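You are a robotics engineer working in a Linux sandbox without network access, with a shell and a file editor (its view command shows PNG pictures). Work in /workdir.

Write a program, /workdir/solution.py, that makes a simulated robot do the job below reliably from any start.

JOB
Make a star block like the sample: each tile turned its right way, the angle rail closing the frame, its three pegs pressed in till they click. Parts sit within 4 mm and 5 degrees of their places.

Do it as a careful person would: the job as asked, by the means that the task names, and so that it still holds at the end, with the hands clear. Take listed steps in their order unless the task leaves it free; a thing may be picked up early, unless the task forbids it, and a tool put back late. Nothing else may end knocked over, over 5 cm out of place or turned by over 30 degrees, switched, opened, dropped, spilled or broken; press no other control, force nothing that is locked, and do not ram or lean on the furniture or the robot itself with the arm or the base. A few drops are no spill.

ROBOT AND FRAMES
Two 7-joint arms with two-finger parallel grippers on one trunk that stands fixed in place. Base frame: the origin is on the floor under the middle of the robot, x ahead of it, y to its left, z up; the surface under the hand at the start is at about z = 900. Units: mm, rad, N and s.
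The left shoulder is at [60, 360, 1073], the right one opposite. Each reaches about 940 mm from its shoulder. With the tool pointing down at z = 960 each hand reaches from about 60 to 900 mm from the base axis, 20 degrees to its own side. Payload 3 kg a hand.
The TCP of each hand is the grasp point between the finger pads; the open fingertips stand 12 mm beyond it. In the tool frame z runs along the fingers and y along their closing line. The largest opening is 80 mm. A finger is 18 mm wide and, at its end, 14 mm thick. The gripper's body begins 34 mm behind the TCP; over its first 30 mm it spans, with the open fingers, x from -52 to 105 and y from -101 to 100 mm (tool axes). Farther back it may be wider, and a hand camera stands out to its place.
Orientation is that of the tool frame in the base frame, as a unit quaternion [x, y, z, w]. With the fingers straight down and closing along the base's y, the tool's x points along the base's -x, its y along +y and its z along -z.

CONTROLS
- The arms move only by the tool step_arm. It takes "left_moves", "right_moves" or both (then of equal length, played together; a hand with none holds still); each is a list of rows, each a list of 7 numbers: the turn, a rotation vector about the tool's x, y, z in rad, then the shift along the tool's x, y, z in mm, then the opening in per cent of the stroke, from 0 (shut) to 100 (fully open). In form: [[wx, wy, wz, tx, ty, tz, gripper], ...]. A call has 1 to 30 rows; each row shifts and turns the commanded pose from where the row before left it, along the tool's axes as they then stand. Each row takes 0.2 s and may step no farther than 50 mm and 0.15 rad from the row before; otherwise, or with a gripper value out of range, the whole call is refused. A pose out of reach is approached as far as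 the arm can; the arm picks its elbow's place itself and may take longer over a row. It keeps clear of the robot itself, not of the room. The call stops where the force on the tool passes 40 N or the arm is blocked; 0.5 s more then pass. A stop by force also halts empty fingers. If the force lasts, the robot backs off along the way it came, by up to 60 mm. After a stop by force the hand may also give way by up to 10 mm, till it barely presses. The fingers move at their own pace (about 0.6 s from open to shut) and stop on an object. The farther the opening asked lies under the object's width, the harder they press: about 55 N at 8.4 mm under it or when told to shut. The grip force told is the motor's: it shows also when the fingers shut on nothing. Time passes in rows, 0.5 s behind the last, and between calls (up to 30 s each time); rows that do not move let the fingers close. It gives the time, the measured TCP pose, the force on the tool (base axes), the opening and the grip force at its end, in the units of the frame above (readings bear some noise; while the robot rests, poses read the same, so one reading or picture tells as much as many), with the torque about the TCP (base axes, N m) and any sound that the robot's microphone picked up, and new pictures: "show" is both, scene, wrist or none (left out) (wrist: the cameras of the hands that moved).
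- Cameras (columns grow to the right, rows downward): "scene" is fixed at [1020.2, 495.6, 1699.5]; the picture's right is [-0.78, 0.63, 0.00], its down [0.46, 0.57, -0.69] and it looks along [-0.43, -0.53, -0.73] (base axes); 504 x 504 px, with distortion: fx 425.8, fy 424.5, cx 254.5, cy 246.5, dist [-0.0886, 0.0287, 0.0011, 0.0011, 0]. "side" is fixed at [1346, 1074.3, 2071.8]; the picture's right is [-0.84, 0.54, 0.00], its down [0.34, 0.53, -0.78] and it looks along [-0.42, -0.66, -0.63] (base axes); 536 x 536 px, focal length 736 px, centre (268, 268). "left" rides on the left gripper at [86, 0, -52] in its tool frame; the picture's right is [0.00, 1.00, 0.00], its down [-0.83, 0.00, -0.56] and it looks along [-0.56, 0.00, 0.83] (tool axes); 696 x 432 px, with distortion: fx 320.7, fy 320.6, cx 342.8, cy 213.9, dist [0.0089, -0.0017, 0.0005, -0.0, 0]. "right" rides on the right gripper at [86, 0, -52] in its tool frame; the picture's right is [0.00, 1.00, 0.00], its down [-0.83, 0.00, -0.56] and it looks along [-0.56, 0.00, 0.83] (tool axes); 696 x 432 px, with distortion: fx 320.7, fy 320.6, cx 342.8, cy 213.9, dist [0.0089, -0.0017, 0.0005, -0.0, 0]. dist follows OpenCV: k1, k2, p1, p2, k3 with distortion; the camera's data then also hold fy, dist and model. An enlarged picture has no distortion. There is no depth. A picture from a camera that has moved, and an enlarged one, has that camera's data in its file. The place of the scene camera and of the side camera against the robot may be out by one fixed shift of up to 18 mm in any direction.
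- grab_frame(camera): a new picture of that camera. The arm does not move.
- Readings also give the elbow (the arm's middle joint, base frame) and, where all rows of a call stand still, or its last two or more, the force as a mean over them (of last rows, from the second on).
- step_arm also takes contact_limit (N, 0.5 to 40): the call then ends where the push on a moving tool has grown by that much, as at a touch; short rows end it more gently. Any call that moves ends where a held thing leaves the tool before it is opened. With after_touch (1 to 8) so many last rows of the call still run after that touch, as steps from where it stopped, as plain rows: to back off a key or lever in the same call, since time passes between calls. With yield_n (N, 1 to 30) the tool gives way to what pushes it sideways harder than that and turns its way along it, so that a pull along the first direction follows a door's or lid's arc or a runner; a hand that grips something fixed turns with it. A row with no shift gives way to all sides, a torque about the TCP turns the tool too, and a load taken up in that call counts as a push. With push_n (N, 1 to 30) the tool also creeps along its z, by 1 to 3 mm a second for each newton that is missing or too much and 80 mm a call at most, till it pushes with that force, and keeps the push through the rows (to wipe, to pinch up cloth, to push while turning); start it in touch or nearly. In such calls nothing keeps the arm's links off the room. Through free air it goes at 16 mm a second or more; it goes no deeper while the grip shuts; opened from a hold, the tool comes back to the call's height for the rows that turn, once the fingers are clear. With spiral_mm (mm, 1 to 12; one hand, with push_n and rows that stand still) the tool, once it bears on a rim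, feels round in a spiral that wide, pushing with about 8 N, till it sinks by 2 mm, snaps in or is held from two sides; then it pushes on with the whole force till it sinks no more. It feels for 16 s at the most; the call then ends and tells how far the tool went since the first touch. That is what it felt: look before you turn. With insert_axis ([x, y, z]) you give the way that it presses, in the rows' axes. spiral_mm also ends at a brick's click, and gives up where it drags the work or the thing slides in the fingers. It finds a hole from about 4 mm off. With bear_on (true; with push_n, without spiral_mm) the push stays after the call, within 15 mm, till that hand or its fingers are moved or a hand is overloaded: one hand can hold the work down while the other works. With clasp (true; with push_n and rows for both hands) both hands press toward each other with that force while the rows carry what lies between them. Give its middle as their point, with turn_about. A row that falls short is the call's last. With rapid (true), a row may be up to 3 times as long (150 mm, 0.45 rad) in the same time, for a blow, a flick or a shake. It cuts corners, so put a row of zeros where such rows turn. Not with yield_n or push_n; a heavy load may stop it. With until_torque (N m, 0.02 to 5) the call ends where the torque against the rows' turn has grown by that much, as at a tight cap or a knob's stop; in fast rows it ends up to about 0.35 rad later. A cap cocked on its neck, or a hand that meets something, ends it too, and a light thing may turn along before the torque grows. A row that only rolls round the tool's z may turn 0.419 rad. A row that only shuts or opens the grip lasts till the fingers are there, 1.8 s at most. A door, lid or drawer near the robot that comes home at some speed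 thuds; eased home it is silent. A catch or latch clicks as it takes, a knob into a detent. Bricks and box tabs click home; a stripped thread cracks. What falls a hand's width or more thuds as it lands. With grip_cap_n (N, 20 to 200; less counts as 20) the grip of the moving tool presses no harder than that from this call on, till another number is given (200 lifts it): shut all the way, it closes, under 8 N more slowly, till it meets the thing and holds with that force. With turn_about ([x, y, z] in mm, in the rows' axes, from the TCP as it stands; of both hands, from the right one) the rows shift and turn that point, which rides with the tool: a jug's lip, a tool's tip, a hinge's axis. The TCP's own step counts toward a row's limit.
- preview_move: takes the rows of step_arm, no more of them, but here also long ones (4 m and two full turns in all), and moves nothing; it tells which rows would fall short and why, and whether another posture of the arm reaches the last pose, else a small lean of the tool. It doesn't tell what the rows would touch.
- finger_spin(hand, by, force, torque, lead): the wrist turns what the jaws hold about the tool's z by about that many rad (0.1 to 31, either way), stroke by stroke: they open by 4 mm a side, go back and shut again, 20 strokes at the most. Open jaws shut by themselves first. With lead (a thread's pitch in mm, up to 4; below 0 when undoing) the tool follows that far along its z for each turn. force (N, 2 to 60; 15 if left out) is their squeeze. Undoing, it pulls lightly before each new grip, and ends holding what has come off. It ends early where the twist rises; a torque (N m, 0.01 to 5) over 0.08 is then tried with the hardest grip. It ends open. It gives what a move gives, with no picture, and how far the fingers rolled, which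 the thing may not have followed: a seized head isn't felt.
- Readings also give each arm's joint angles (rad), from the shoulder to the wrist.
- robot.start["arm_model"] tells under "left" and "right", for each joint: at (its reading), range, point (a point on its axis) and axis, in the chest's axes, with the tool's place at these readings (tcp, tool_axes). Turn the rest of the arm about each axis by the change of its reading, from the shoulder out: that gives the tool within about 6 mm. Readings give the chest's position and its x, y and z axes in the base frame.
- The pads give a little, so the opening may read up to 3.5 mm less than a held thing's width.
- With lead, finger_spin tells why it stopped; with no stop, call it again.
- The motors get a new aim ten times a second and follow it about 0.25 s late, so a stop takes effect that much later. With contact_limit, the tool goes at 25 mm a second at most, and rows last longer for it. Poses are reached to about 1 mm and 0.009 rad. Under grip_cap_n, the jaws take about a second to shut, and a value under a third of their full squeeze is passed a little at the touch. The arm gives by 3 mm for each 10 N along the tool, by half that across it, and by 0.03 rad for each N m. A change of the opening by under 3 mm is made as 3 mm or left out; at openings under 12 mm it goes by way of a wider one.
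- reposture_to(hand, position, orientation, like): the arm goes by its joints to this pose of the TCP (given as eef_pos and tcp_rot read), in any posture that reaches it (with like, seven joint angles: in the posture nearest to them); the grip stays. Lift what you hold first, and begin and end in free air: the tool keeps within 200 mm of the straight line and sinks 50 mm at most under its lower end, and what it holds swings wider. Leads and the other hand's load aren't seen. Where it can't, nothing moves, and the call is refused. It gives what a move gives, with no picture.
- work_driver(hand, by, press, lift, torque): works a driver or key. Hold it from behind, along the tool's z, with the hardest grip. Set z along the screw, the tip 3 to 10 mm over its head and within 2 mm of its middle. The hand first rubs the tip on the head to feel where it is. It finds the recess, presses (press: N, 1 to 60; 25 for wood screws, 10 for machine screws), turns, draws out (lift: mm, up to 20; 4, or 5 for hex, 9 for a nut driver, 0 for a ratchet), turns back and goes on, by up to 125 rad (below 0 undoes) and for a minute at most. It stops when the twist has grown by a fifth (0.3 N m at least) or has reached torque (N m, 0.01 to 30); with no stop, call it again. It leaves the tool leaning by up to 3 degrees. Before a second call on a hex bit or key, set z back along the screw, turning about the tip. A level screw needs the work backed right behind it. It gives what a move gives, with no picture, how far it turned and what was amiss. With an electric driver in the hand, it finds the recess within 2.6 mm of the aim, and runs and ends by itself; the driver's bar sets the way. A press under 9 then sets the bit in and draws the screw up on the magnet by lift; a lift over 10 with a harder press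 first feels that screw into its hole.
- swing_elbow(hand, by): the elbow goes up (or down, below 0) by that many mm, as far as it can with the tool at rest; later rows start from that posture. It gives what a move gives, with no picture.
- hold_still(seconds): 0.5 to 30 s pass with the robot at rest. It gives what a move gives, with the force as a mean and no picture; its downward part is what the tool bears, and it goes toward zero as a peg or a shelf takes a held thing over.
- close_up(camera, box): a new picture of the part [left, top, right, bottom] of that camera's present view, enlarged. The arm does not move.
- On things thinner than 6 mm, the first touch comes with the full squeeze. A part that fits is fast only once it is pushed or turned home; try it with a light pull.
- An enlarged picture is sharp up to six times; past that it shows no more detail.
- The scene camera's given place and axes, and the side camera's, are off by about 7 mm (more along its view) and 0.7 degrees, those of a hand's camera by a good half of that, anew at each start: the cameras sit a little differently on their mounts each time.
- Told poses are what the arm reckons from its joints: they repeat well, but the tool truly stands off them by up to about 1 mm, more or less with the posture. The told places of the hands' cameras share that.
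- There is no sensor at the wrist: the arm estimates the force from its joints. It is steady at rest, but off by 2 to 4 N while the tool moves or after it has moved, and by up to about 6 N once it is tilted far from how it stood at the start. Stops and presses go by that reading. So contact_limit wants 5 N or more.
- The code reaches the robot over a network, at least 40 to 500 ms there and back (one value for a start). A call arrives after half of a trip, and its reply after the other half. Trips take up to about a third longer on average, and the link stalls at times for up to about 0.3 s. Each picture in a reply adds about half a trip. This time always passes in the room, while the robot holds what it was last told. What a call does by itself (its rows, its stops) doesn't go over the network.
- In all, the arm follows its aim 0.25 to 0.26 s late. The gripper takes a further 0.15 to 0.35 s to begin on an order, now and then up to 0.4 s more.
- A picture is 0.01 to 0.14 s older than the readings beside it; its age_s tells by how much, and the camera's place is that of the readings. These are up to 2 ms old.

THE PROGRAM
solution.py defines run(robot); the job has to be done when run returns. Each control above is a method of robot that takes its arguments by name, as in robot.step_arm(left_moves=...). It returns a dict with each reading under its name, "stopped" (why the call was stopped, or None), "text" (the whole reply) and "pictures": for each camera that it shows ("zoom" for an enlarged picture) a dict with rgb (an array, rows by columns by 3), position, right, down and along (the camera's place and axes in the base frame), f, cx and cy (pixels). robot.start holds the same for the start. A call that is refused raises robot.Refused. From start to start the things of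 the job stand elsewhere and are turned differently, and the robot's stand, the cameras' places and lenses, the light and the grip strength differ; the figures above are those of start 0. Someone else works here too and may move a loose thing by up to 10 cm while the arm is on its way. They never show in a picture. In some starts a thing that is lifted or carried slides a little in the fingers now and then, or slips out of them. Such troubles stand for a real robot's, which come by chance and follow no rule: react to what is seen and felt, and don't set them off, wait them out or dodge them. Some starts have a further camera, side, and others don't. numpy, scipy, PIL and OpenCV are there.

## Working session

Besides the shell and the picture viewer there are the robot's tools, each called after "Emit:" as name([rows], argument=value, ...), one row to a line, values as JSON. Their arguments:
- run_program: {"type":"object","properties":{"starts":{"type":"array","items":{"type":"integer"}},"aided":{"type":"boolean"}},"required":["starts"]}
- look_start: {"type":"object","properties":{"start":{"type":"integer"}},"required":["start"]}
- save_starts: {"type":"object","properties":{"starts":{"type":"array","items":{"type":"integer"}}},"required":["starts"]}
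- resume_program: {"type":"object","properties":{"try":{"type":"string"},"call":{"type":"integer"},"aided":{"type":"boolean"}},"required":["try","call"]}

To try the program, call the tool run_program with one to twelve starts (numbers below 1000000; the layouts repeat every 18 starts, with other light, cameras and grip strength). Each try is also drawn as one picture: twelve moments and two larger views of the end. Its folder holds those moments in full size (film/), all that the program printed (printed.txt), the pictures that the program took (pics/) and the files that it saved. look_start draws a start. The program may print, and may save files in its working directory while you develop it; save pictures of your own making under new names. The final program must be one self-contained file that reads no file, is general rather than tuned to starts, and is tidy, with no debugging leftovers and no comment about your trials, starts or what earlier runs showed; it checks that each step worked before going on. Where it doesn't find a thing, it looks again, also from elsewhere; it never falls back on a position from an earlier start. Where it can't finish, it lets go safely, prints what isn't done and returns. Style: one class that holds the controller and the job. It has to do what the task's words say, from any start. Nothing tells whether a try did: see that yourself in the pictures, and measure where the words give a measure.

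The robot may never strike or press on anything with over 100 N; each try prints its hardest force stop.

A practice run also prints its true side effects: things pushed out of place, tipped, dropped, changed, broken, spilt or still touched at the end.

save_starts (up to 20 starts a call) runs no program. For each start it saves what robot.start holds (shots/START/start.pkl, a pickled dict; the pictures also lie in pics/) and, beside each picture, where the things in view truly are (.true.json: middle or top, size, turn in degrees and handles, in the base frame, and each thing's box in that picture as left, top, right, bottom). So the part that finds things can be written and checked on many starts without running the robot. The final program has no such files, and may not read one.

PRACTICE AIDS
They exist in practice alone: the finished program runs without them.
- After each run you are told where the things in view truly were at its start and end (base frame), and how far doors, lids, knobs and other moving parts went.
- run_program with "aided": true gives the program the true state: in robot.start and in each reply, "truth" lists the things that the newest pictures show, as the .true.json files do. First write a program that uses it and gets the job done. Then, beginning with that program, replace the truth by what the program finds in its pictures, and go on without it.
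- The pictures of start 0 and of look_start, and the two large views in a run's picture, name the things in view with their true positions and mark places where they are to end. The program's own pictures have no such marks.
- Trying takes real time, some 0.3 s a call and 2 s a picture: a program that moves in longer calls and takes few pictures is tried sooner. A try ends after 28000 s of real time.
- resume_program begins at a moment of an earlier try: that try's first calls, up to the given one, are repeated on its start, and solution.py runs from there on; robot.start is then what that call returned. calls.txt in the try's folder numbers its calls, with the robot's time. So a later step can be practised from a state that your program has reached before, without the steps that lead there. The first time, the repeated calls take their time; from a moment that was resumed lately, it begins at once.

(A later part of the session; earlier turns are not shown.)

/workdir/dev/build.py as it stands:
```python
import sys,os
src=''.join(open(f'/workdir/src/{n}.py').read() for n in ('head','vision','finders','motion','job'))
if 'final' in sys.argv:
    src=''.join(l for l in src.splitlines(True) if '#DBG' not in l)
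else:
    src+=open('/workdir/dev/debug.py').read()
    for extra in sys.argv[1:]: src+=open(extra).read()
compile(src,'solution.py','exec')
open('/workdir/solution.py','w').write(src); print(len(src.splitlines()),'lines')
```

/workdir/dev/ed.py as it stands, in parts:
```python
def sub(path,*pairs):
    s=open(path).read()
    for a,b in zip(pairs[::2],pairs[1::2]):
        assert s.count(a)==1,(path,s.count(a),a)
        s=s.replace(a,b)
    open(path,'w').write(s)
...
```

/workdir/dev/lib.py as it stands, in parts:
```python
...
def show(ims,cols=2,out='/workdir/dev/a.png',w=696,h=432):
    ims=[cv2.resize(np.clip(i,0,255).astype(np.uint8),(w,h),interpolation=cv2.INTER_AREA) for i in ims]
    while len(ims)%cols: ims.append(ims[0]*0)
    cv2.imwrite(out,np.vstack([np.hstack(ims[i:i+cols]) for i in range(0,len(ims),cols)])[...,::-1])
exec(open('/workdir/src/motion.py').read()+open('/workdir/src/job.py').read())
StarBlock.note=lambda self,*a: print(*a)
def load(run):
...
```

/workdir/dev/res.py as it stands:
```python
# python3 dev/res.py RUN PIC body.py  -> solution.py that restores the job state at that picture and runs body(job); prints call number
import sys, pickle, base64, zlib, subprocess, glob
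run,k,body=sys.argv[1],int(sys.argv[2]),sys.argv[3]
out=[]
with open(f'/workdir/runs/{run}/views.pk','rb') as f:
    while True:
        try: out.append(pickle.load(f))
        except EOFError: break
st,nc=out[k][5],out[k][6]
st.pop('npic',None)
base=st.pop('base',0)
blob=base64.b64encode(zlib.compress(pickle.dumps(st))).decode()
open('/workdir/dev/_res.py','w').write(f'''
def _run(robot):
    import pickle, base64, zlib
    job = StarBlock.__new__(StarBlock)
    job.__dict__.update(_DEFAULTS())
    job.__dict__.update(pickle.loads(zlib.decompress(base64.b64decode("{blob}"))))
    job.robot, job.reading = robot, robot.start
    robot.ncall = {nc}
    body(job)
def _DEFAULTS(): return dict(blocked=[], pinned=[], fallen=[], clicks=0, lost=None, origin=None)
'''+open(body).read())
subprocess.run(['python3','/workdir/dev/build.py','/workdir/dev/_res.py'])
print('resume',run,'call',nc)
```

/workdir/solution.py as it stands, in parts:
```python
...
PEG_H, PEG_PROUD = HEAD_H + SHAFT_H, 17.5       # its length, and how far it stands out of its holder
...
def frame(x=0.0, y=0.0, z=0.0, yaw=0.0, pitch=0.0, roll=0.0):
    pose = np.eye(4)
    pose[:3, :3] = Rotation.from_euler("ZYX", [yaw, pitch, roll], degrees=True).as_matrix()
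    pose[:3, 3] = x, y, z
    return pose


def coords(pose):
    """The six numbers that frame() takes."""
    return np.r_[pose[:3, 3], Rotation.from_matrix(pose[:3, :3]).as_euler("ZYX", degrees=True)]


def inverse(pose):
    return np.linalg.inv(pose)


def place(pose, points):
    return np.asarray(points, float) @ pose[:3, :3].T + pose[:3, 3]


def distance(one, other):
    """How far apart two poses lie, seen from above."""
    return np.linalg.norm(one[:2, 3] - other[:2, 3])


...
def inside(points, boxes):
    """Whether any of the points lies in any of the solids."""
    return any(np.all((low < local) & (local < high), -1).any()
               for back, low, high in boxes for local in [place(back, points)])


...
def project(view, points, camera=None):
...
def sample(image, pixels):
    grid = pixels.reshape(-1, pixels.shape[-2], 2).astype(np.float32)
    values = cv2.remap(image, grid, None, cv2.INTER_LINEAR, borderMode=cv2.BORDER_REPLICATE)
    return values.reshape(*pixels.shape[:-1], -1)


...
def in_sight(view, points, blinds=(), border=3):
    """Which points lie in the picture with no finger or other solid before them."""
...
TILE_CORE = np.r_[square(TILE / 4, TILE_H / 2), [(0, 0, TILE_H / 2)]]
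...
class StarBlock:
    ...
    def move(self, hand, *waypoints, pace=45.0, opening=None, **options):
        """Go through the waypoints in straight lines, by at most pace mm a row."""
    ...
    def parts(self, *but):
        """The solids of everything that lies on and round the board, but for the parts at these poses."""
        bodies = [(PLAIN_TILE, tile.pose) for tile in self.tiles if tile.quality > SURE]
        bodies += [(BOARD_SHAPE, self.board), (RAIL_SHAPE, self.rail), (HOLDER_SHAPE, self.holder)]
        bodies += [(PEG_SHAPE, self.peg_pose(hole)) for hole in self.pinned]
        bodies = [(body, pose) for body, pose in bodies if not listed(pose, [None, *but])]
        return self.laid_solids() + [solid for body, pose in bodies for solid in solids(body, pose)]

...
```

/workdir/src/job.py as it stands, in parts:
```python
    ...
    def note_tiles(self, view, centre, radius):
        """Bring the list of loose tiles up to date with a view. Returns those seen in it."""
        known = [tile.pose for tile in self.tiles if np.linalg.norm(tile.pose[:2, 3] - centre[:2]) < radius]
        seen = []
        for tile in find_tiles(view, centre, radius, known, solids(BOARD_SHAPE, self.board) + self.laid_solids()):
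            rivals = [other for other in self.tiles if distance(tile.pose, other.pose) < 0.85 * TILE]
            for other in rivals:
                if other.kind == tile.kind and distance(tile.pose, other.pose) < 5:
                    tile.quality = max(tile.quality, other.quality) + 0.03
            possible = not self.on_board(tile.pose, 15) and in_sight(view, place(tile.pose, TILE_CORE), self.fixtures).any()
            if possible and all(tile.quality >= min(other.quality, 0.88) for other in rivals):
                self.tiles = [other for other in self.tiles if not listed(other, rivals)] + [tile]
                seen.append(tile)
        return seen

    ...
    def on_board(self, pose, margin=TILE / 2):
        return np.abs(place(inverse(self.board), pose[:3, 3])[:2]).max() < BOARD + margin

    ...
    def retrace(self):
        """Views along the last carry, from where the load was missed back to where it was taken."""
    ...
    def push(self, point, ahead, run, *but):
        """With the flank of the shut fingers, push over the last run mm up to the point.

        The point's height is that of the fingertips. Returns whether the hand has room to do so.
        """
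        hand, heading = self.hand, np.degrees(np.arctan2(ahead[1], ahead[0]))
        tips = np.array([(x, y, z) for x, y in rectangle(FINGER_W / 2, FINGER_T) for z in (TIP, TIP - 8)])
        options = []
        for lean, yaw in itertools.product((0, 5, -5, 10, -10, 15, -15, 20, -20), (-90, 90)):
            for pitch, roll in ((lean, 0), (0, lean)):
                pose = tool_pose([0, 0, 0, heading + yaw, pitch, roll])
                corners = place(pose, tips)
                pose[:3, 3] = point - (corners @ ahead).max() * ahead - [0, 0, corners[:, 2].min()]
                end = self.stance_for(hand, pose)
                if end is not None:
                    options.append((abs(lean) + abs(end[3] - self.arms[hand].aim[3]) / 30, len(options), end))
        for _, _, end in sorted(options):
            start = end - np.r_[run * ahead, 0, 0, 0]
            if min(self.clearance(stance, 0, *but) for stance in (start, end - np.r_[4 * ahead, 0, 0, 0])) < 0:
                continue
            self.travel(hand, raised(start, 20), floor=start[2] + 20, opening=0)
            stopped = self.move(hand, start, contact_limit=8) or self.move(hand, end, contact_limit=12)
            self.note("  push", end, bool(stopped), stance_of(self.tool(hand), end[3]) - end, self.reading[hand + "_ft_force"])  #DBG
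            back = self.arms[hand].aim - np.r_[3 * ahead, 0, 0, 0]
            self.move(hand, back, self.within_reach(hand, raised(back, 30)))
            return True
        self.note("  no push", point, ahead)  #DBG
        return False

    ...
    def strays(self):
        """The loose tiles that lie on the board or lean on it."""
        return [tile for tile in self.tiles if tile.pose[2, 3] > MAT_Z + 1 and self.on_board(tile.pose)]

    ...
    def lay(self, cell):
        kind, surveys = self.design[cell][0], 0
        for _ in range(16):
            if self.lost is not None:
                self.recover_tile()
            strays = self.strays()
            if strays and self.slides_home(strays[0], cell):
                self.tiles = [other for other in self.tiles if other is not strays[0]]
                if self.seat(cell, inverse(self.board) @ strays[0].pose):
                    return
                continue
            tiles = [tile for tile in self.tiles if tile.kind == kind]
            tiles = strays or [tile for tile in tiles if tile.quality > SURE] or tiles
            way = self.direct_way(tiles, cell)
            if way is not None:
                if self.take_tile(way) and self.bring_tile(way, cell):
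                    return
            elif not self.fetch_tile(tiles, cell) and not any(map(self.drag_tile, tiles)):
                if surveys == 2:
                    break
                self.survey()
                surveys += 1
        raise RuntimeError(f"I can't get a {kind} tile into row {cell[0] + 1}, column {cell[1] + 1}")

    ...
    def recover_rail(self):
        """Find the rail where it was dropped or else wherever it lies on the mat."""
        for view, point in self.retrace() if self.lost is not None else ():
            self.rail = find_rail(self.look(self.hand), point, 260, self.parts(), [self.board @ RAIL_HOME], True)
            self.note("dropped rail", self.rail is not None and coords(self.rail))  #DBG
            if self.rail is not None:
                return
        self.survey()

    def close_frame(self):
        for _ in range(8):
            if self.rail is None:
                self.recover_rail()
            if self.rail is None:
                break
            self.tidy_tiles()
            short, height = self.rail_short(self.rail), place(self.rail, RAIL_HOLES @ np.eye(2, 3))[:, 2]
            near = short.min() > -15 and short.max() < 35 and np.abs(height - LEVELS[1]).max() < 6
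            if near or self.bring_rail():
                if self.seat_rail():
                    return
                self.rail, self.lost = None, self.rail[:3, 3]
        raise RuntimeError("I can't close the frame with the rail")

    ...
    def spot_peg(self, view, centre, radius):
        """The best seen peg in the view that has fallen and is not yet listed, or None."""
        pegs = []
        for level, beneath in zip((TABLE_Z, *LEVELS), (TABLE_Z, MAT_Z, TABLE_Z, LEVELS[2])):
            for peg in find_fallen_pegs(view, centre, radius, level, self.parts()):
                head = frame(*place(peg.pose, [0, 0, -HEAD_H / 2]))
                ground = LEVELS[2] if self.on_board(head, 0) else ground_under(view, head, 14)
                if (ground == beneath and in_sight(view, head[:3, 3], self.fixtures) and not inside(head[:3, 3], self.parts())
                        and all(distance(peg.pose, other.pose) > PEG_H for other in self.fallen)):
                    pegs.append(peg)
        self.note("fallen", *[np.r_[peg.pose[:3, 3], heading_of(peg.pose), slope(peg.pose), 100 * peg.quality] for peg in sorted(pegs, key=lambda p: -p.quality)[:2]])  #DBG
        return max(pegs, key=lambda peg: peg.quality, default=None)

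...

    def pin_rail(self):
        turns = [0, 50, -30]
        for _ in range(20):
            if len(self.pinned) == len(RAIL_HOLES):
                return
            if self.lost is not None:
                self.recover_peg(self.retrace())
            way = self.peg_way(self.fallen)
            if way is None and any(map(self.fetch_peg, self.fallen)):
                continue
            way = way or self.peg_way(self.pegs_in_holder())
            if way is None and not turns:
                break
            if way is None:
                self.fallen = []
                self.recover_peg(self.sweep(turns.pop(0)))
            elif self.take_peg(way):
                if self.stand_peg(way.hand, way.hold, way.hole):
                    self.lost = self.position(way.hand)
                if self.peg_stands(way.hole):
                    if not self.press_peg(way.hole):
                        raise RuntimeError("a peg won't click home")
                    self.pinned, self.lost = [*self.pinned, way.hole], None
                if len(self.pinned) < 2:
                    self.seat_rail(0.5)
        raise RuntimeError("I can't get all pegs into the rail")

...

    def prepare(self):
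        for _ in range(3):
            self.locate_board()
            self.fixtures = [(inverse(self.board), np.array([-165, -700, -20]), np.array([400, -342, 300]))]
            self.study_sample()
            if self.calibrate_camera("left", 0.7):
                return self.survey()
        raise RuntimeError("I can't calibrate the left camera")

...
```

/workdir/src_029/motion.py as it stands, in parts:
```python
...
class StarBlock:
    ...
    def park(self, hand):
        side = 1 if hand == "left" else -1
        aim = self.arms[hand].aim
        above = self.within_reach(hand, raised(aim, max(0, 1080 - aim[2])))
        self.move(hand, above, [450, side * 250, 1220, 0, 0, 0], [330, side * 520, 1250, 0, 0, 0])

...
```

View /workdir/runs/030_start121/film.png

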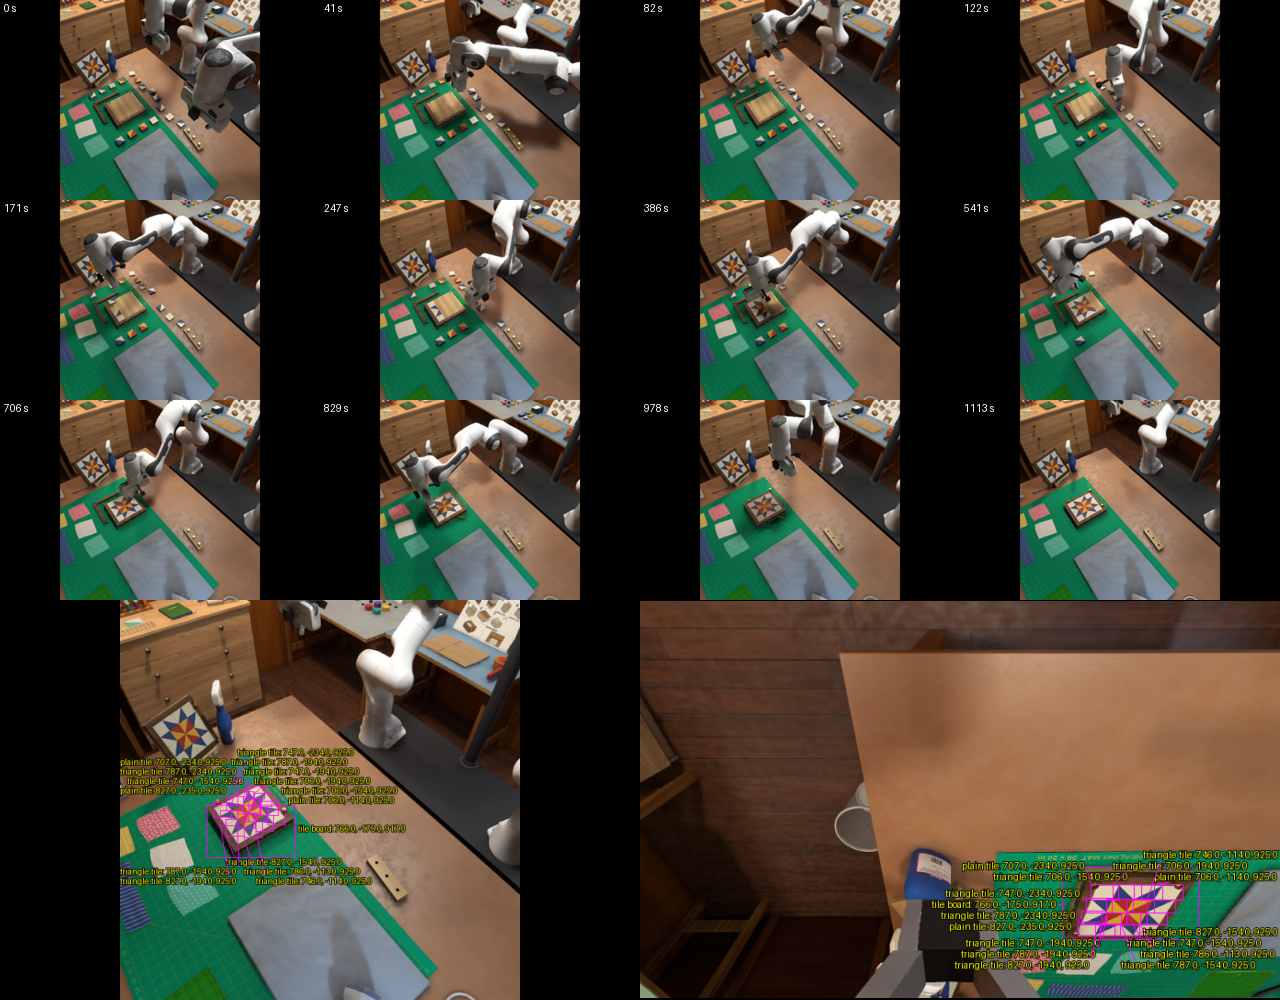

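```bash
cd /workdir; grep -n "survey\|take" runs/029_start121/log.txt | head -8 | cut -c1-140
cat > dev/b_drag.py <<'EOF'
def body(job):
    true = dict(job.design)
    job.design[0, 0] = ("red", 0)
    job.lay((0, 0))
    job.design = true
    pose = job.board @ job.laid.pop((0, 0))
    job.lost = pose[:3, 3]
    job.note("=== wrong tile in corner")
    job.lay((0, 0)); job.lay((0, 1))
    true = dict(job.design)
    job.design[0, 2] = (true[0, 2][0], true[0, 2][1] + 90)
    job.lay((0, 2))
    job.design = true
    pose = job.board @ job.laid.pop((0, 2))
    job.lost = pose[:3, 3]
    job.note("=== wrongly turned tile")
    job.lay((0, 2)); job.park(job.hand); print("done")
EOF
```

```text
8:   62 p11 c28 survey 0 12 ['plain', 'blue'] True False
9:   67 p12 c30 survey 0 14 ['blue'] True True
10:   71 p13 c32 survey 0 14 ['blue'] True True
11:   74 p14 c34 survey 0 15 ['blue'] True True
12:   78 p15 c36 survey 0 16 ['blue'] True True
13:   82 p16 c38 survey 0 19 [] True True
14:   88 p17 c40 take right plain [673.5 3.9 919.3 89.4 0.0 0.0] [-0.5 0.1 0.0 -0.2 0.0 0.0] 1.09
21:  124 p20 c59 take right blue [557.4 -128.8 916.3 178.7 0.0 0.0] [0.5 -0.2 0.0 -0.1 0.0 0.0] 1.03
```

```bash
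cd /workdir && python3 dev/res.py 029_start121 17 dev/b_drag.py
```

```text
2111 lines
resume 029_start121 call 40
```

Emit:
resume_program(try="029_start121", call=40)

```text
start 121: the program ran to its end; ended at 511 s after 219 calls; force stops 1, the hardest at 40 N; side effects: none; picture: runs/031_start121/film.png
truly, at the start (base frame, mm): tile board middle [765.0, -175.0, 917.0], turned -90.0 degrees; plain tile middle [573.0, -425.0, 908.0], turned -109.0 degrees; triangle tile middle [557.0, -128.0, 908.0], turned 89.0 degrees; triangle tile middle [894.0, 5.0, 911.0], turned 4.0 degrees; plain tile middle [582.0, 40.0, 908.0], turned -175.0 degrees; triangle tile middle [894.0, -396.0, 911.0], turned -90.0 degrees; triangle tile middle [746.0, 5.0, 911.0], turned 2.0 degrees; triangle tile middle [820.0, 5.0, 911.0], turned 91.0 degrees; triangle tile middle [584.0, -46.0, 908.0], turned -87.0 degrees; triangle tile middle [552.0, -194.0, 908.0], turned -9.0 degrees; triangle tile middle [672.0, -396.0, 911.0], turned -178.0 degrees; triangle tile middle [576.0, -341.0, 908.0], turned -102.0 degrees; triangle tile middle [556.0, 113.0, 908.0], turned -175.0 degrees; plain tile middle [746.0, -396.0, 911.0], turned 175.0 degrees; triangle tile middle [582.0, -264.0, 908.0], turned -179.0 degrees; triangle tile middle [820.0, -396.0, 911.0], turned -180.0 degrees
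truly, at the end (base frame, mm): tile board middle [765.0, -175.0, 917.0], turned -90.0 degrees; plain tile middle [573.0, -425.0, 908.0], turned -109.0 degrees; triangle tile middle [826.0, -154.0, 925.0], turned 90.0 degrees; triangle tile middle [894.0, 5.0, 911.0], turned 4.0 degrees; plain tile middle [582.0, 40.0, 908.0], turned -175.0 degrees; triangle tile middle [894.0, -396.0, 911.0], turned -90.0 degrees; triangle tile middle [747.0, 5.0, 911.0], turned 1.0 degrees; triangle tile middle [820.0, 5.0, 911.0], turned 91.0 degrees; triangle tile middle [826.0, -194.0, 925.0], turned -180.0 degrees; triangle tile middle [552.0, -194.0, 908.0], turned -9.0 degrees; triangle tile middle [672.0, -396.0, 911.0], turned -178.0 degrees; triangle tile middle [576.0, -341.0, 908.0], turned -102.0 degrees; triangle tile middle [556.0, 113.0, 908.0], turned -175.0 degrees; plain tile middle [746.0, -396.0, 911.0], turned 175.0 degrees; triangle tile middle [582.0, -264.0, 908.0], turned -179.0 degrees; triangle tile middle [820.0, -396.0, 911.0], turned -180.0 degrees
done
cpu 56
```

```bash
cd /workdir && grep -v "board\| hold\| down" runs/031_start121/log.txt | cut -c1-180 | head -80
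```

```text
   89 p0 c42 take right red [746.2 3.7 919.3 91.7 0.0 0.0] [0.9 0.4 0.0 0.1 0.0 0.0] 1.15
   94 p0 c45   grasp 58.00 False 38.80 54.10
  109 p1 c55   push [792.4 -114.1 933.3 89.9 0.0 0.0] False [0.0 0.3 0.7 0.4 -0.2 0.1] [0.5 -0.2 -0.6]
  116 p2 c58   seat (0, 0) [0.8 0.5] 0.56
  116 p2 c58 === wrong tile in corner
  118 p3 c60 strays ['red'] [826.4 -115.5 917.0 0.3 0.0 0.0 96.8]
  120 p4 c62 drag [826.4 -115.5 946.0 0.0 -5.0 0.0] [-25.0 0.0 0.0]
  126 p4 c64 STOP right stopped in row 8 (right hand): the force on the tool changed by as muc [826.4 -115.5 940.0 0.0 -5.0 0.0] [0.1 0.3 6.8 -0.1 0.1 -0.0]
  130 p4 c66 STOP right  [801.6 -115.5 996.6 -0.1 -5.0 -0.0] [0.6 0.4 -4.9 -0.0 -0.3 -0.0]
  133 p5 c68 strays ['red'] [825.3 -115.1 917.0 0.5 0.0 0.0 90.0] [825.3 -115.1 917.0 0.5 0.0 0.0 90.0] [823.3 -106.9 941.8 1.5 -3.8 39.1 59.2]
  140 p6 c70 drag [825.3 -115.1 946.0 0.0 -5.0 0.0] [-25.0 0.0 0.0]
  145 p6 c72 STOP right stopped in row 7 (right hand): the force on the tool changed by as muc [825.3 -115.1 940.0 0.0 -5.0 0.0] [-0.7 0.3 6.5 -0.1 -0.0 -0.1]
  149 p6 c74 STOP right  [800.6 -115.3 996.3 -0.1 -5.1 -0.1] [0.3 -0.4 -4.7 -0.0 0.0 -0.1]
  153 p7 c76 strays ['red'] [823.5 -115.9 917.0 0.6 0.0 0.0 83.9] [824.1 -121.0 913.2 0.7 -2.5 -17.0 80.3] [822.2 -108.6 937.6 1.2 -4.0 36.4 59.2]
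  159 p8 c78 drag [823.5 -115.9 946.0 0.0 -5.0 0.0] [-25.0 0.0 0.0]
  165 p8 c80 STOP right stopped in row 7 (right hand): the force on the tool changed by as muc [823.5 -115.9 940.0 0.0 -5.0 0.0] [-0.4 -0.1 6.5 0.3 0.1 0.1]
  169 p8 c82 STOP right  [798.7 -116.1 996.3 0.3 -5.0 0.1] [0.4 -0.1 -4.6 0.0 -0.2 0.0]
  172 p9 c84 strays ['red'] [822.0 -116.0 917.0 0.4 0.0 0.0 87.1] [822.0 -116.0 917.0 0.4 0.0 0.0 87.1] [820.1 -106.8 945.8 0.9 -4.4 39.7 59.2]
  179 p10 c86 drag [822.0 -116.0 946.0 0.0 -5.0 0.0] [-25.0 0.0 0.0]
  185 p10 c88 STOP right stopped in row 7 (right hand): the force on the tool changed by as muc [822.0 -116.0 940.0 0.0 -5.0 0.0] [0.2 -0.5 6.6 -0.2 0.2 -0.1]
  188 p10 c90 STOP right  [797.2 -115.8 996.4 -0.2 -4.9 -0.1] [0.2 1.1 -4.8 -0.0 -0.3 -0.0]
  192 p11 c92 strays ['red'] [820.2 -115.6 917.0 0.6 0.0 0.0 80.6] [820.2 -115.6 917.0 0.6 0.0 0.0 80.6] [818.3 -106.2 946.6 0.7 -4.3 40.4 61.8]
  199 p12 c94 drag [820.2 -115.6 946.0 0.0 -5.0 0.0] [-25.0 0.0 0.0]
  205 p12 c96 STOP right stopped in row 7 (right hand): the force on the tool changed by as muc [820.2 -115.6 940.0 0.0 -5.0 0.0] [0.0 0.3 6.7 0.1 0.3 -0.1]
  208 p12 c98 STOP right  [795.2 -115.6 996.4 0.1 -4.8 -0.1] [-0.6 0.0 -4.8 -0.0 0.1 -0.0]
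  212 p13 c100 strays ['red'] [819.2 -115.9 917.0 0.7 0.0 0.0 83.9] [819.2 -115.9 917.0 0.7 0.0 0.0 83.9] [816.6 -105.0 952.9 0.9 -4.4 42.7 66.9]
  218 p14 c102 drag [819.2 -115.9 946.0 0.0 -5.0 0.0] [-25.0 0.0 0.0]
  224 p14 c104 STOP right stopped in row 7 (right hand): the force on the tool changed by as muc [819.2 -115.9 940.0 0.0 -5.0 0.0] [0.2 0.4 6.8 -0.1 -0.0 -0.0]
  228 p14 c106 STOP right  [794.2 -115.9 996.5 -0.1 -5.1 -0.0] [-0.0 -0.4 -4.3 0.0 0.0 0.0]
  232 p15 c108 strays ['red'] [818.2 -115.8 917.0 0.6 0.0 0.0 90.3]
  234 p16 c110 drag [818.2 -115.8 946.0 0.0 -5.0 0.0] [-25.0 0.0 0.0]
  240 p16 c112 STOP right stopped in row 9 (right hand): the force on the tool changed by as muc [818.2 -115.8 940.0 0.0 -5.0 0.0] [0.6 0.4 6.7 0.3 -0.0 0.1]
  244 p16 c114 STOP right  [793.4 -115.7 996.5 0.3 -5.1 0.1] [0.6 0.4 -3.8 0.0 -0.1 0.0]
  248 p17 c116 strays ['red'] [816.7 -115.8 917.0 0.5 0.0 0.0 87.1] [816.7 -115.8 917.0 0.5 0.0 0.0 87.1] [814.4 -106.7 948.2 1.4 -3.7 44.3 66.9]
  254 p18 c118 drag [816.7 -115.8 945.3 0.0 0.0 0.0] [-25.0 0.0 0.0]
  260 p18 c120 STOP right stopped in row 8 (right hand): the force on the tool changed by as muc [816.7 -115.8 939.3 0.0 0.0 0.0] [0.0 -0.0 6.5 0.0 0.0 0.1]
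  264 p18 c122 STOP right  [791.7 -115.8 995.8 0.0 -0.0 0.1] [-0.2 -0.0 -4.4 0.0 -0.2 -0.1]
  268 p19 c124 strays ['red'] [810.1 -115.8 917.0 0.7 0.0 0.0 90.3]
  270 p20 c126 drag [810.1 -115.8 945.3 0.0 0.0 0.0] [-25.0 0.0 0.0]
  276 p20 c128 STOP right stopped in row 7 (right hand): the force on the tool changed by as muc [810.1 -115.8 939.3 0.0 0.0 0.0] [-0.7 -0.2 6.6 0.2 0.1 -0.1]
  280 p20 c130 STOP right  [785.5 -115.8 995.9 0.3 0.0 -0.1] [-0.2 0.2 -3.7 -0.0 0.1 -0.0]
  283 p21 c132 strays ['red'] [800.7 -115.8 917.0 0.6 0.0 0.0 96.8]
  285 p22 c134 fetch right [800.7 -115.8 933.3 90.6 0.0 0.0] [747.1 4.1 919.3 90.6 0.0 0.0]
  291 p23 c136 take right red [800.7 -115.8 933.3 90.6 0.0 0.0] [-0.0 0.5 0.0 0.0 0.0 0.0] 0.97
  296 p23 c139   grasp 58.00 False 38.80 53.80
  309 p24 c147 take right plain [672.9 4.1 919.3 89.3 0.0 0.0] [0.2 -0.2 0.0 0.1 0.0 0.0] 1.12
  314 p24 c150   grasp 58.00 False 38.80 53.80
  329 p25 c160   push [793.2 -115.0 933.3 90.0 0.0 0.0] False [-0.2 -0.4 0.4 0.1 -0.1 0.2] [0.6 0.3 -0.4]
  336 p26 c163   seat (0, 0) [0.2 2.0] 0.21
  342 p26 c166   push [826.5 -148.5 933.3 -0.0 0.0 0.0] False [-0.2 -0.4 0.1 0.1 -0.1 0.1] [1.4 -0.1 -0.7]
  346 p27 c169   seat (0, 0) [0.3 0.3] -0.60
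  351 p28 c171 take right blue [557.4 -128.8 916.3 -1.3 0.0 0.0] [0.5 -0.7 0.0 -0.0 0.0 0.0] 1.03
  356 p28 c174   grasp 58.00 False 38.80 53.70
  371 p29 c184   push [826.2 -188.8 933.3 -0.1 0.0 0.0] False [-0.0 -0.5 -0.6 -0.2 0.1 0.0] [0.8 -0.3 -0.8]
  376 p30 c187   seat (0, 1) [1.0 0.0] -0.25
  382 p31 c189 take right blue [584.5 -46.9 916.3 93.1 0.0 0.0] [-0.0 0.0 0.0 0.1 0.0 0.0] 1.18
  388 p31 c192   grasp 58.00 False 38.80 54.20
  402 p32 c202   push [793.1 -195.8 933.3 90.0 0.0 0.0] False [0.0 -0.3 -0.4 0.1 0.2 -0.0] [0.4 0.4 -0.7]
  409 p33 c205   seat (0, 2) [0.4 1.2] -0.01
  409 p33 c205 === wrongly turned tile
  411 p34 c207 strays ['blue'] [826.5 -196.8 917.0 -89.8 0.0 0.0 96.9]
  413 p35 c209 drag [826.5 -196.8 945.3 0.0 0.0 0.0] [-25.0 0.0 0.0]
  420 p35 c211 STOP right stopped in row 8 (right hand): the force on the tool changed by as muc [826.5 -196.8 939.3 0.0 0.0 0.0] [-0.2 -0.1 6.6 -0.1 -0.1 -0.1]
  421 p35 c212 STOP right stopped in row 3 (right hand): the force on the tool passed its limit  [801.5 -196.8 945.9 -0.1 -0.1 -0.1] [20.8 0.3 0.1 -0.0 -0.1 -0.0]
  425 p36 c215 strays ['blue'] [824.5 -196.6 917.0 -89.9 0.0 0.0 96.9]
  427 p37 c217 drag [824.5 -196.6 945.3 0.0 0.0 0.0] [-25.0 0.0 0.0]
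  434 p37 c219 STOP right stopped in row 8 (right hand): the force on the tool changed by as muc [824.5 -196.6 939.3 0.0 0.0 0.0] [-0.2 -0.1 6.8 -0.1 -0.0 0.1]
  438 p37 c221 STOP right  [799.9 -196.7 996.0 -0.1 -0.1 0.1] [0.0 -0.3 -4.7 -0.0 0.1 0.1]
  441 p38 c223 strays ['blue'] [820.7 -197.3 917.0 -90.4 0.0 0.0 96.9]
  443 p39 c225 drag [820.7 -197.3 945.3 0.0 0.0 0.0] [-25.0 0.0 0.0]
  450 p39 c227 STOP right stopped in row 8 (right hand): the force on the tool changed by as muc [820.7 -197.3 939.3 0.0 0.0 0.0] [0.6 -0.1 6.5 0.0 0.1 -0.2]
  454 p39 c229 STOP right  [795.9 -197.2 995.8 0.0 0.0 -0.2] [-1.3 -0.4 -4.8 0.1 0.2 -0.0]
  457 p40 c231 strays ['blue'] [811.7 -196.8 917.0 -90.2 0.0 0.0 93.8]
  467 p42 c236 take right blue [795.6 -196.7 938.7 179.8 42.0 0.0] [-0.5 -0.1 0.0 0.1 0.0 0.0] 0.94
  472 p42 c239   grasp 58.00 False 38.80 54.20
  489 p43 c249   push [793.0 -196.9 933.3 90.0 0.0 0.0] False [0.4 0.2 0.3 0.2 0.1 -0.1] [0.5 -0.3 -0.8]
  496 p44 c252   seat (0, 2) [-0.1 1.6] -0.10
  502 p44 c255   push [826.8 -228.7 933.3 -0.0 0.0 0.0] False [0.1 0.4 0.5 0.0 -0.2 -0.1] [0.6 -0.4 -0.6]
  506 p45 c258   seat (0, 2) [0.1 -0.9] -0.10
```

```bash
cd /workdir; cat src/vision.py; python3 dev/build.py final; awk 'length>120{print FILENAME":"FNR": "length}' solution.py; cat > dev/unused.py <<'EOF'
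import ast,re,collections
s=open('/workdir/solution.py').read(); t=ast.parse(s)
cnt=collections.Counter(re.findall(r'[A-Za-z_]\w*',s))
for n in ast.walk(t):
    if isinstance(n,ast.FunctionDef):
        if cnt[n.name]<2: print('func',n.name)
        st={x.id for x in ast.walk(n) if isinstance(x,ast.Name) and isinstance(x.ctx,ast.Store)}|{a.arg for a in n.args.args}
        ld={x.id for x in ast.walk(n) if isinstance(x,ast.Name) and isinstance(x.ctx,ast.Load)}
        for v in st-ld-{'_','self'}: print('local',n.name,v)
for n in t.body:
    if isinstance(n,ast.Assign):
        for x in ast.walk(n.targets[0]):
            if isinstance(x,ast.Name) and cnt[x.id]<2: print('const',x.id)
    if isinstance(n,(ast.Import,ast.ImportFrom)):
        for a in n.names:
            if cnt[a.asname or a.name]<2: print('import',a.name)
EOF
python3 dev/unused.py
```

```text
# ---------------------------------------------------------------- vision

def make_view(picture, tool, mount, balance, width):
    """A hand camera's picture, corrected for its colour cast and its mount's error (tool frame)."""
    told = np.eye(4)
    told[:3] = np.c_[picture["right"], picture["down"], picture["along"], picture["position"]]
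    camera = tool @ mount @ inverse(tool) @ told
    return SimpleNamespace(
        image=(picture["rgb"] * balance).astype(np.float32), tool=tool, told=told, camera=camera,
        eye=camera[:3, 3], focal=np.array([picture["f"], picture.get("fy", picture["f"])]),
        centre=np.array([picture["cx"], picture["cy"]]), dist=picture.get("dist", np.zeros(5)),
        fingers=solids(finger_boxes(width), tool, 1.5))


def camera_pose(view, mount):
    """Where the view's camera would be with this error of its mount."""
    return view.tool @ mount @ inverse(view.tool) @ view.told


def project(view, points, camera=None):
    local = place(inverse(view.camera if camera is None else camera), points)
    x, y = np.moveaxis(local[..., :2] / np.maximum(local[..., 2:], 1.0), -1, 0)
    k1, k2, p1, p2 = view.dist[:4]
    r2 = np.minimum(x * x + y * y, 3.0)
    radial = 1 + k1 * r2 + k2 * r2 * r2
    bent = np.stack([x * radial + 2 * p1 * x * y + p2 * (r2 + 2 * x * x),
                     y * radial + 2 * p2 * x * y + p1 * (r2 + 2 * y * y)], -1)
    return bent * view.focal + view.centre


def sample(image, pixels):
    grid = pixels.reshape(-1, pixels.shape[-2], 2).astype(np.float32)
    values = cv2.remap(image, grid, None, cv2.INTER_LINEAR, borderMode=cv2.BORDER_REPLICATE)
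    return values.reshape(*pixels.shape[:-1], -1)


def in_frame(view, points, border=3):
    pixels = project(view, points)
    return np.all((pixels > border) & (pixels < np.array(view.image.shape[1::-1]) - 1 - border), -1)


def in_sight(view, points, blinds=(), border=3):
    """Which points lie in the picture with no finger or other solid before them."""
    seen = in_frame(view, points, border)
    for back, low, high in [*view.fingers, *blinds]:
        start, end = place(back, view.eye), place(back, points)
        step = np.where(np.abs(end - start) < 1e-6, 1e-6, end - start)
        near, far = (low - start) / step, (high - start) / step
        enter, leave = np.minimum(near, far).max(-1), np.maximum(near, far).min(-1)
        seen &= ~((enter < leave) & (enter < 1) & (leave > 0))
    return seen


def contrast(change):
    """The size of a relative change of colour; hue counts more than shade, which shadows alter."""
    shade = change.mean(-1, keepdims=True)
    return np.sqrt(shade[..., 0] ** 2 + 2.5 * ((change - shade) ** 2).sum(-1))


def normals(ends):
    along = ends[:, 1] - ends[:, 0]
    return along[:, ::-1] * [-1, 1] / np.linalg.norm(along, axis=1, keepdims=True)


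def edge_profiles(view, ends, span):
    """For each projected piece of edge, the edge strength at offsets up to span pixels across it."""
    along, normal = ends[:, 1] - ends[:, 0], normals(ends)
    count = int(2 * (span + 6))
    offsets = np.arange(-count, count + 1) / 2
    spots = ends[:, None, 0] + np.linspace(0.1, 0.9, 7)[:, None] * along[:, None]
    colours = sample(view.image, spots[:, :, None] + offsets[:, None] * normal[:, None, None])
    light = ((colours + 15) ** 1.8).mean(1)     # a lens blurs light, not pixel values
    slope = gaussian_filter1d(light, 1.8, axis=1, order=1)
    strength = contrast(1.33 * slope / maximum_filter1d(light, 15, axis=1))
    return offsets[10:-10], strength[:, 10:-10]


def sensitivity(view, pose, points, normal):
    """Pixels that the points move along their normals for each of the six coordinates."""
    base = project(view, place(pose, points))
    moved = [project(view, place(pose @ frame(*step), points)) for step in 0.05 * np.eye(6)]
    return np.stack([((each - base) * normal).sum(1) / 0.05 for each in moved], 1)


def fit(view, body, pose, reach, blinds=(), about=np.eye(4)):
    """Snap a part's edges onto the picture.

    reach gives how far each coordinate may be off, in the part's frame or in the frame "about" on it.
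    The result holds the pose, the share of visible edges that were found there, and those edge points.
    """
    reach = np.array(reach, float)
    free = np.flatnonzero(reach)
    result = SimpleNamespace(pose=pose, quality=0.0, count=0)
    drift = np.zeros(len(free))
    for scale, window in ((1.0, None), (0.3, None), (0, 2.5), (0, 1.5), (0, 1.5)):
        ends = project(view, place(pose, body.edges))
        middles = body.edges.mean(1)
        usable = in_sight(view, place(pose, middles), [*blinds, *solids(body, pose, -0.4)], 6)
        usable &= np.linalg.norm(ends[:, 1] - ends[:, 0], axis=1) > 1.5
        if usable.sum() < 8:
            return result
        ends, middles = ends[usable], middles[usable]
        normal = normals(ends)
        gain = sensitivity(view, pose @ about, place(inverse(about), middles), normal)[:, free]
        if window is None:
            step = best_shift(view, ends, gain, scale * reach[free])
        else:
            offsets, strength = edge_profiles(view, ends, window)
            offset, weight = nearest_edges(offsets, strength)
            step = np.zeros(len(free))
            stiffness = 0.5 / reach[free] ** 2
            for _ in range(4):
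                trust = weight / (1 + ((offset - gain @ step) / 0.6) ** 2)
                step = np.linalg.solve(gain.T @ (trust[:, None] * gain) + np.diag(stiffness),
                                       gain.T @ (trust * offset) - stiffness * drift)
        drift += step
        pose = pose @ about @ frame(*np.bincount(free, step, 6)) @ inverse(about)
    found = (weight > 0.3) & (np.abs(offset - gain @ step) < 1.1)
    return SimpleNamespace(pose=pose, quality=found.mean(), count=int(found.sum()),
                           points=middles[found], normal=normal[found],
                           pixels=(ends.mean(1) + offset[:, None] * normal)[found])


def best_fit(view, body, guesses, reach, blinds=(), about=np.eye(4), bias=0.0):
    """The best of the fits from several guesses; the first one wins unless it is worse by the bias."""
    fits = [fit(view, body, guess, reach, blinds, about) for guess in guesses]
    best = max(fits, key=lambda found: found.quality)
    return best if best.quality > fits[0].quality + bias else fits[0]


def best_shift(view, ends, gain, reach):
    """Search a grid of pose changes for the one that puts the most pieces on edges."""
    spans = np.percentile(np.abs(gain), 85, axis=0) * reach
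    cell = 1.0
    while np.prod(2 * np.round(spans / cell) + 1) > 9000:
        cell *= 1.15
    axes = [np.linspace(-r, r, 2 * n + 1) if n else [0.0]
            for r, n in zip(reach, np.round(spans / cell).astype(int))]
    steps = np.stack(np.meshgrid(*axes, indexing="ij"), -1).reshape(-1, len(reach))
    moves = steps @ gain.T
    offsets, strength = edge_profiles(view, ends, min(np.abs(moves).max() + 1, 120))
    merit = gaussian_filter1d(strength / (strength + 0.05), 0.9 * cell, axis=1)
    index = np.clip(np.round(2 * (moves - offsets[0])).astype(int), 0, len(offsets) - 1)
    score = merit[np.arange(len(ends)), index].mean(1)
    return steps[np.argmax(score - 0.01 * ((steps / reach) ** 2).sum(1))]


def nearest_edges(offsets, strength):
    """Each profile's best peak, with a weight that is zero where it has none."""
    inner = strength[:, 1:-1]
    peaks = np.where((inner >= strength[:, :-2]) & (inner > strength[:, 2:]), inner, 0)
    best = np.argmax(np.sqrt(peaks) / (1 + (offsets[1:-1] / 2.5) ** 2), 1)
    rows = np.arange(len(best))
    before, at, after = (strength[rows, best + k] for k in range(3))
    shift = np.clip(0.25 * (before - after) / np.minimum(before - 2 * at + after, -1e-9), -0.3, 0.3)
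    height = peaks[rows, best]
    return offsets[best + 1] + shift, height ** 2 / (height ** 2 + 0.025 ** 2)


def plan_view(view, plane, radius, scale=1.5):
    """Edge strength in 24 directions round the origin of a plane, as if seen from straight above it."""
    xs, ys = (np.arange(-half, half, scale) for half in np.broadcast_to(radius, 2))
    grid = place(plane, np.stack(np.meshgrid(xs, ys, [0.0], indexing="ij"), -1)[:, :, 0])
    coarse = in_sight(view, grid[::3, ::3])
    seen = np.kron(coarse, np.ones((3, 3), bool))[:len(xs), :len(ys)]
    rows, columns = np.flatnonzero(seen.any(1)), np.flatnonzero(seen.any(0))
    if len(rows) < 30 or len(columns) < 30:
        return None
    window = np.s_[rows[0]:rows[-1] + 1, columns[0]:columns[-1] + 1]
    grid, seen = grid[window], seen[window]
    zoom = view.focal[0] * scale / np.linalg.norm(view.eye - grid[seen].mean(0))
    image = cv2.GaussianBlur(view.image, (0, 0), max(0.4 * zoom, 0.3))
    logs = cv2.GaussianBlur(np.log(sample(image, project(view, grid)) + 15), (0, 0), 0.8)
    shade = logs.mean(-1, keepdims=True)
    logs = shade / np.sqrt(3) + (logs - shade) * np.sqrt(2.5)
    dx, dy = np.gradient(logs.astype(np.float32), axis=(0, 1))
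    maps = []
    for angle in np.radians(np.arange(24) * 7.5):
        cos, sin = np.float32(np.cos(angle)), np.float32(np.sin(angle))
        u, v = np.mgrid[-4:5, -4:5]
        line = np.exp(-((u * cos + v * sin) / 3.5) ** 2 - ((v * cos - u * sin) / 0.7) ** 2)
        across, along = (np.linalg.norm(cv2.filter2D(part, -1, (line / line.sum()).astype(np.float32)),
                                        axis=-1) for part in (dy * cos - dx * sin, dx * cos + dy * sin))
        clean = np.maximum(across - along, 0)
        maps.append(np.where(seen, np.log(0.12 + clean / (clean + 0.06)), np.log(0.3)).astype(np.float32))
    return SimpleNamespace(maps=maps, origin=plane @ frame(xs[rows[0]], ys[columns[0]]), scale=scale)


def search(plan, body, symmetry, limit):
    """The likeliest poses of a part whose top outline lies in the plan view's plane."""
    if plan is None:
        return []
    size = np.abs(np.array(body.top) - np.mean(body.top, 0)).max()
    pieces = outline(body.top, 0, max(9, size / 4))[..., :2]
    middles, runs = pieces.mean(1), pieces[:, 1] - pieces[:, 0]
    hub = middles.mean(0)
    angles = np.degrees(np.arctan2(runs[:, 1], runs[:, 0]))
    pad = int(np.linalg.norm(middles - hub, axis=1).max() / plan.scale) + 2
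    slack = np.ones((3, 3) if size > 30 else (1, 1), np.uint8)
    maps = [np.pad(cv2.dilate(m, slack), pad, constant_values=np.log(0.25)) for m in plan.maps]
    rows, columns = plan.maps[0].shape
    best, best_yaw = np.full((rows, columns), -np.inf, np.float32), np.zeros((rows, columns))
    for yaw in np.arange(0, symmetry, 7.5 if size < 30 else 2.5):
        shifts = np.round((middles - hub) @ frame(yaw=yaw)[:2, :2].T / plan.scale).astype(int) + pad
        score = np.zeros((rows, columns), np.float32)
        for (i, j), angle in zip(shifts, angles):
            score += maps[round((angle + yaw) / 7.5) % 24][i:i + rows, j:j + columns]
        best_yaw[score > best] = yaw
        best = np.maximum(best, score)
    best = np.exp(best / len(middles))
    peaks = np.argwhere((best >= cv2.dilate(best, np.ones((9, 9), np.uint8))) & (best > 0.33))
    peaks = sorted(peaks, key=lambda p: -best[tuple(p)])[:limit]
    return [plan.origin @ frame(i * plan.scale, j * plan.scale, -body.top_z, best_yaw[i, j]) @ frame(*-hub)
            for i, j in peaks]


def colours_at(view, points):
    return sample(view.image, project(view, np.atleast_2d(points))[None])[0]


def chroma(colours):
    """Log ratios red to green and green to blue."""
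    logs = np.log(np.asarray(colours) + 8.0)
    return np.stack([logs[..., 0] - logs[..., 1], logs[..., 1] - logs[..., 2]], -1)


def calibrate(views, fits, board, trust):
    """The camera's error on its mount and the board's pose that best explain fits from several sides.

    trust is how far the given pose of the board may be off.
    """
    def misses(x):
        mount, pose = CAMERA @ frame(*x[:6]) @ inverse(CAMERA), board @ frame(*x[6:])
        out = [x[:6] / [5, 5, 5, 0.4, 0.4, 0.4], x[6:] / [trust, trust, 0.5, trust / 3]]
        for view, found in zip(views, fits):
            pixels = project(view, place(pose, found.points), camera_pose(view, mount))
            out.append(((pixels - found.pixels) * found.normal).sum(1) / 3)
        return np.concatenate(out)

    x = least_squares(misses, np.zeros(10)).x
    spread = 3 * np.median(np.abs(misses(x)))
    return CAMERA @ frame(*x[:6]) @ inverse(CAMERA), board @ frame(*x[6:]), spread

1983 lines
solution.py:1148: 124
solution.py:1731: 126
func __init__
local push stopped
local recover_rail view
```

```bash
cd /workdir && cat > dev/e1.py <<'EOF'
exec(open('/workdir/dev/ed.py').read())
sub('src/job.py',
'''            stopped = self.move(hand, start, contact_limit=8) or self.move(hand, end, contact_limit=12)
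            self.note("  push", end, bool(stopped),''','''            if not self.move(hand, start, contact_limit=8):
                self.move(hand, end, contact_limit=12)
            self.note("  push", end, bool(self.reading["stopped"]),''',
'''        for view, point in self.retrace() if self.lost is not None else ():
            self.rail''','''        for _, point in self.retrace() if self.lost is not None else ():
            self.rail''',
'''            possible = not self.on_board(tile.pose, 15) and in_sight(view, place(tile.pose, TILE_CORE), self.fixtures).any()
            if possible and all(tile.quality >= min(other.quality, 0.88) for other in rivals):
''','''            if self.on_board(tile.pose, 15) or not in_sight(view, place(tile.pose, TILE_CORE), self.fixtures).any():
                continue
            if all(tile.quality >= min(other.quality, 0.88) for other in rivals):
''',
'''                if (ground == beneath and in_sight(view, head[:3, 3], self.fixtures) and not inside(head[:3, 3], self.parts())
                        and all(distance(peg.pose, other.pose) > PEG_H for other in self.fallen)):
''','''                free = in_sight(view, head[:3, 3], self.fixtures) and not inside(head[:3, 3], self.parts())
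                new = all(distance(peg.pose, other.pose) > PEG_H for other in self.fallen)
                if ground == beneath and free and new:
''',
'''        kind, surveys = self.design[cell][0], 0
        for _ in range(16):''','''        """Get a tile of the right kind into the cell, after clearing the board of strays."""
        kind, surveys = self.design[cell][0], 0
        for _ in range(24):''',
'''    def close_frame(self):
''','''    def close_frame(self):
        """Lay the rail round the two open sides of the tiles."""
''',
'''    def pin_rail(self):
''','''    def pin_rail(self):
        """Stand a peg in each of the rail's holes and press it home; fallen pegs go first."""
''',
'''    def prepare(self):
''','''    def prepare(self):
        """Find the board, read the sample, calibrate both cameras and take stock of the parts."""
''')
EOF
python3 dev/e1.py; python3 dev/build.py final; awk 'length>120{print FILENAME":"FNR": "length}' solution.py; python3 dev/unused.py; grep -n "#" solution.py | cut -c1-150 | grep -v -- "-----"
cat > dev/t73.py <<'EOF'
exec(open('/workdir/dev/lib.py').read())
ims=[]
for run in ('024_start109','024_start114'):
    g=load(run)
    v,j=g(g.n-1)
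    xs=np.linspace(105,-105,400)
    grid=np.stack(np.meshgrid(xs,xs,[0.],indexing='ij'),-1)[:,:,0]
    face=inverse(j.fixtures[1][0])
    print(coords(face), coords(j.board))
    vs,_=g(6)
    ims+=[sample(vs.image,project(vs,place(face,grid))), sample(v.image,project(v,place(j.board@frame(z=30),grid)))]
show(ims,4,w=330,h=330)
EOF
python3 dev/t73.py
```

```text
1990 lines
func __init__
15:# The parts. Each has its frame on its underside, with z up; a peg has it on top of its head.
18:BOARD, INNER, FLOOR_H = 99.15, 81.4, 14.0       # half widths; the fixed rails are at +x and +y
19:RAIL_W, RAIL_H, RAIL_LEG = 18.0, 14.0, 170.5    # from the corner hole, the legs run along +x and +y
21:RAIL_RUNS = np.array([[(1, 0, 0), (0, 1, 0)], [(0, 1, 0), (0, -1, 0)], [(1, 0, 0), (-1, 0, 0)]])   # on from each hole
22:RAIL_SEAT = -90.15                              # x and y of the corner hole on the board
25:PEG_H, PEG_PROUD = HEAD_H + SHAFT_H, 17.5       # its length, and how far it stands out of its holder
26:LEVELS = (MAT_Z, MAT_Z + FLOOR_H, MAT_Z + FLOOR_H + TILE_H)     # where a dropped thing may come to lie
28:# The hand, in the tool frame.
30:EMPTY = 3.0                                     # shut fingers that read less hold nothing
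33:POSTURE = [0.3, 0.3, 0.0, 1.5, 0.0, 1.7, 0.3]   # joint angles with the elbow up
34:OVERHEAD = 965.0                                # the TCP's height at which a load clears all parts
208:PEG_GRIPS = [(HEAD_H / 2, 0, 2 * HEAD_R, 0), (PEG_H - 6, 0, 2 * SHAFT_R, 3),       # depth, turn, width, cost
324:    light = ((colours + 15) ** 1.8).mean(1)     # a lens blurs light, not pixel values
505:SURE = 0.8      # the share of its edges that must show for a tile to be beyond doubt
625:        tile.quality -= 0.1     # with more freedom, a chance fit is likelier
876:        self.hand = None                # the hand at work; the other one is parked
878:        self.fixtures = []              # solids that the hands keep away from
879:        self.blocked = []               # poses of the tool at which the hand met something unseen
880:        self.tiles = []                 # loose tiles
881:        self.vacated = []               # places from which a tile was taken
882:        self.laid = {}                  # cell: the tile's pose on the board
883:        self.fallen = []                # pegs that lie about
884:        self.pinned = []                # the holes whose pegs are home
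885:        self.clicks = 0                 # how many clicks were heard
886:        self.origin = None              # the stance and the opening of the last grasp
887:        self.lost = None                # the point near which a part has got away
1800:            found = measure_fallen_peg(view, peg.pose, self.parts()) or peg     # the board may hide it from here
[ 700.89 -489.8  1015.02  111.46   62.     -0.5 ] [ 666.12 -124.67  903.     -0.15    0.      0.  ]
[ 752.19 -589.15 1014.88  111.94   61.95   -0.34] [ 715.87 -223.26  903.      0.27    0.      0.  ]
```

View /workdir/dev/a.png

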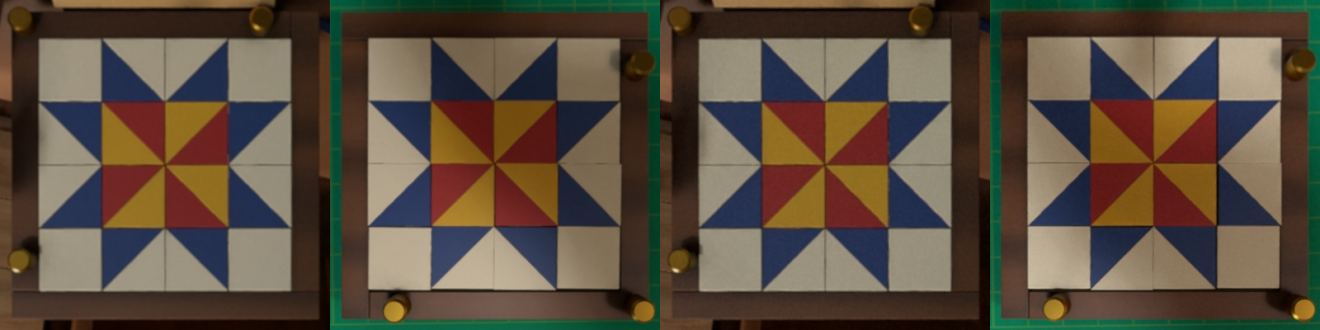

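```bash
cd /workdir && cp -r src src_032 && cp solution.py solution_032.py; grep -c "DBG\|self.note(" solution.py; cat dev/ends.py
```

```text
0
import sys,glob
exec(open('/workdir/dev/lib.py').read())
ims=[]
for d in sorted(glob.glob(f'/workdir/runs/{sys.argv[1]}_*')):
    f=sorted(glob.glob(d+'/pics/*.png'))[-1]
    im=cv2.imread(f)[...,::-1].copy(); im=np.ascontiguousarray(im[:,100:600])
    cv2.putText(im,d.split('start')[1],(5,30),0,1,(255,255,255),2); ims.append(im)
show(ims,int(sys.argv[2]),w=400,h=346)
```

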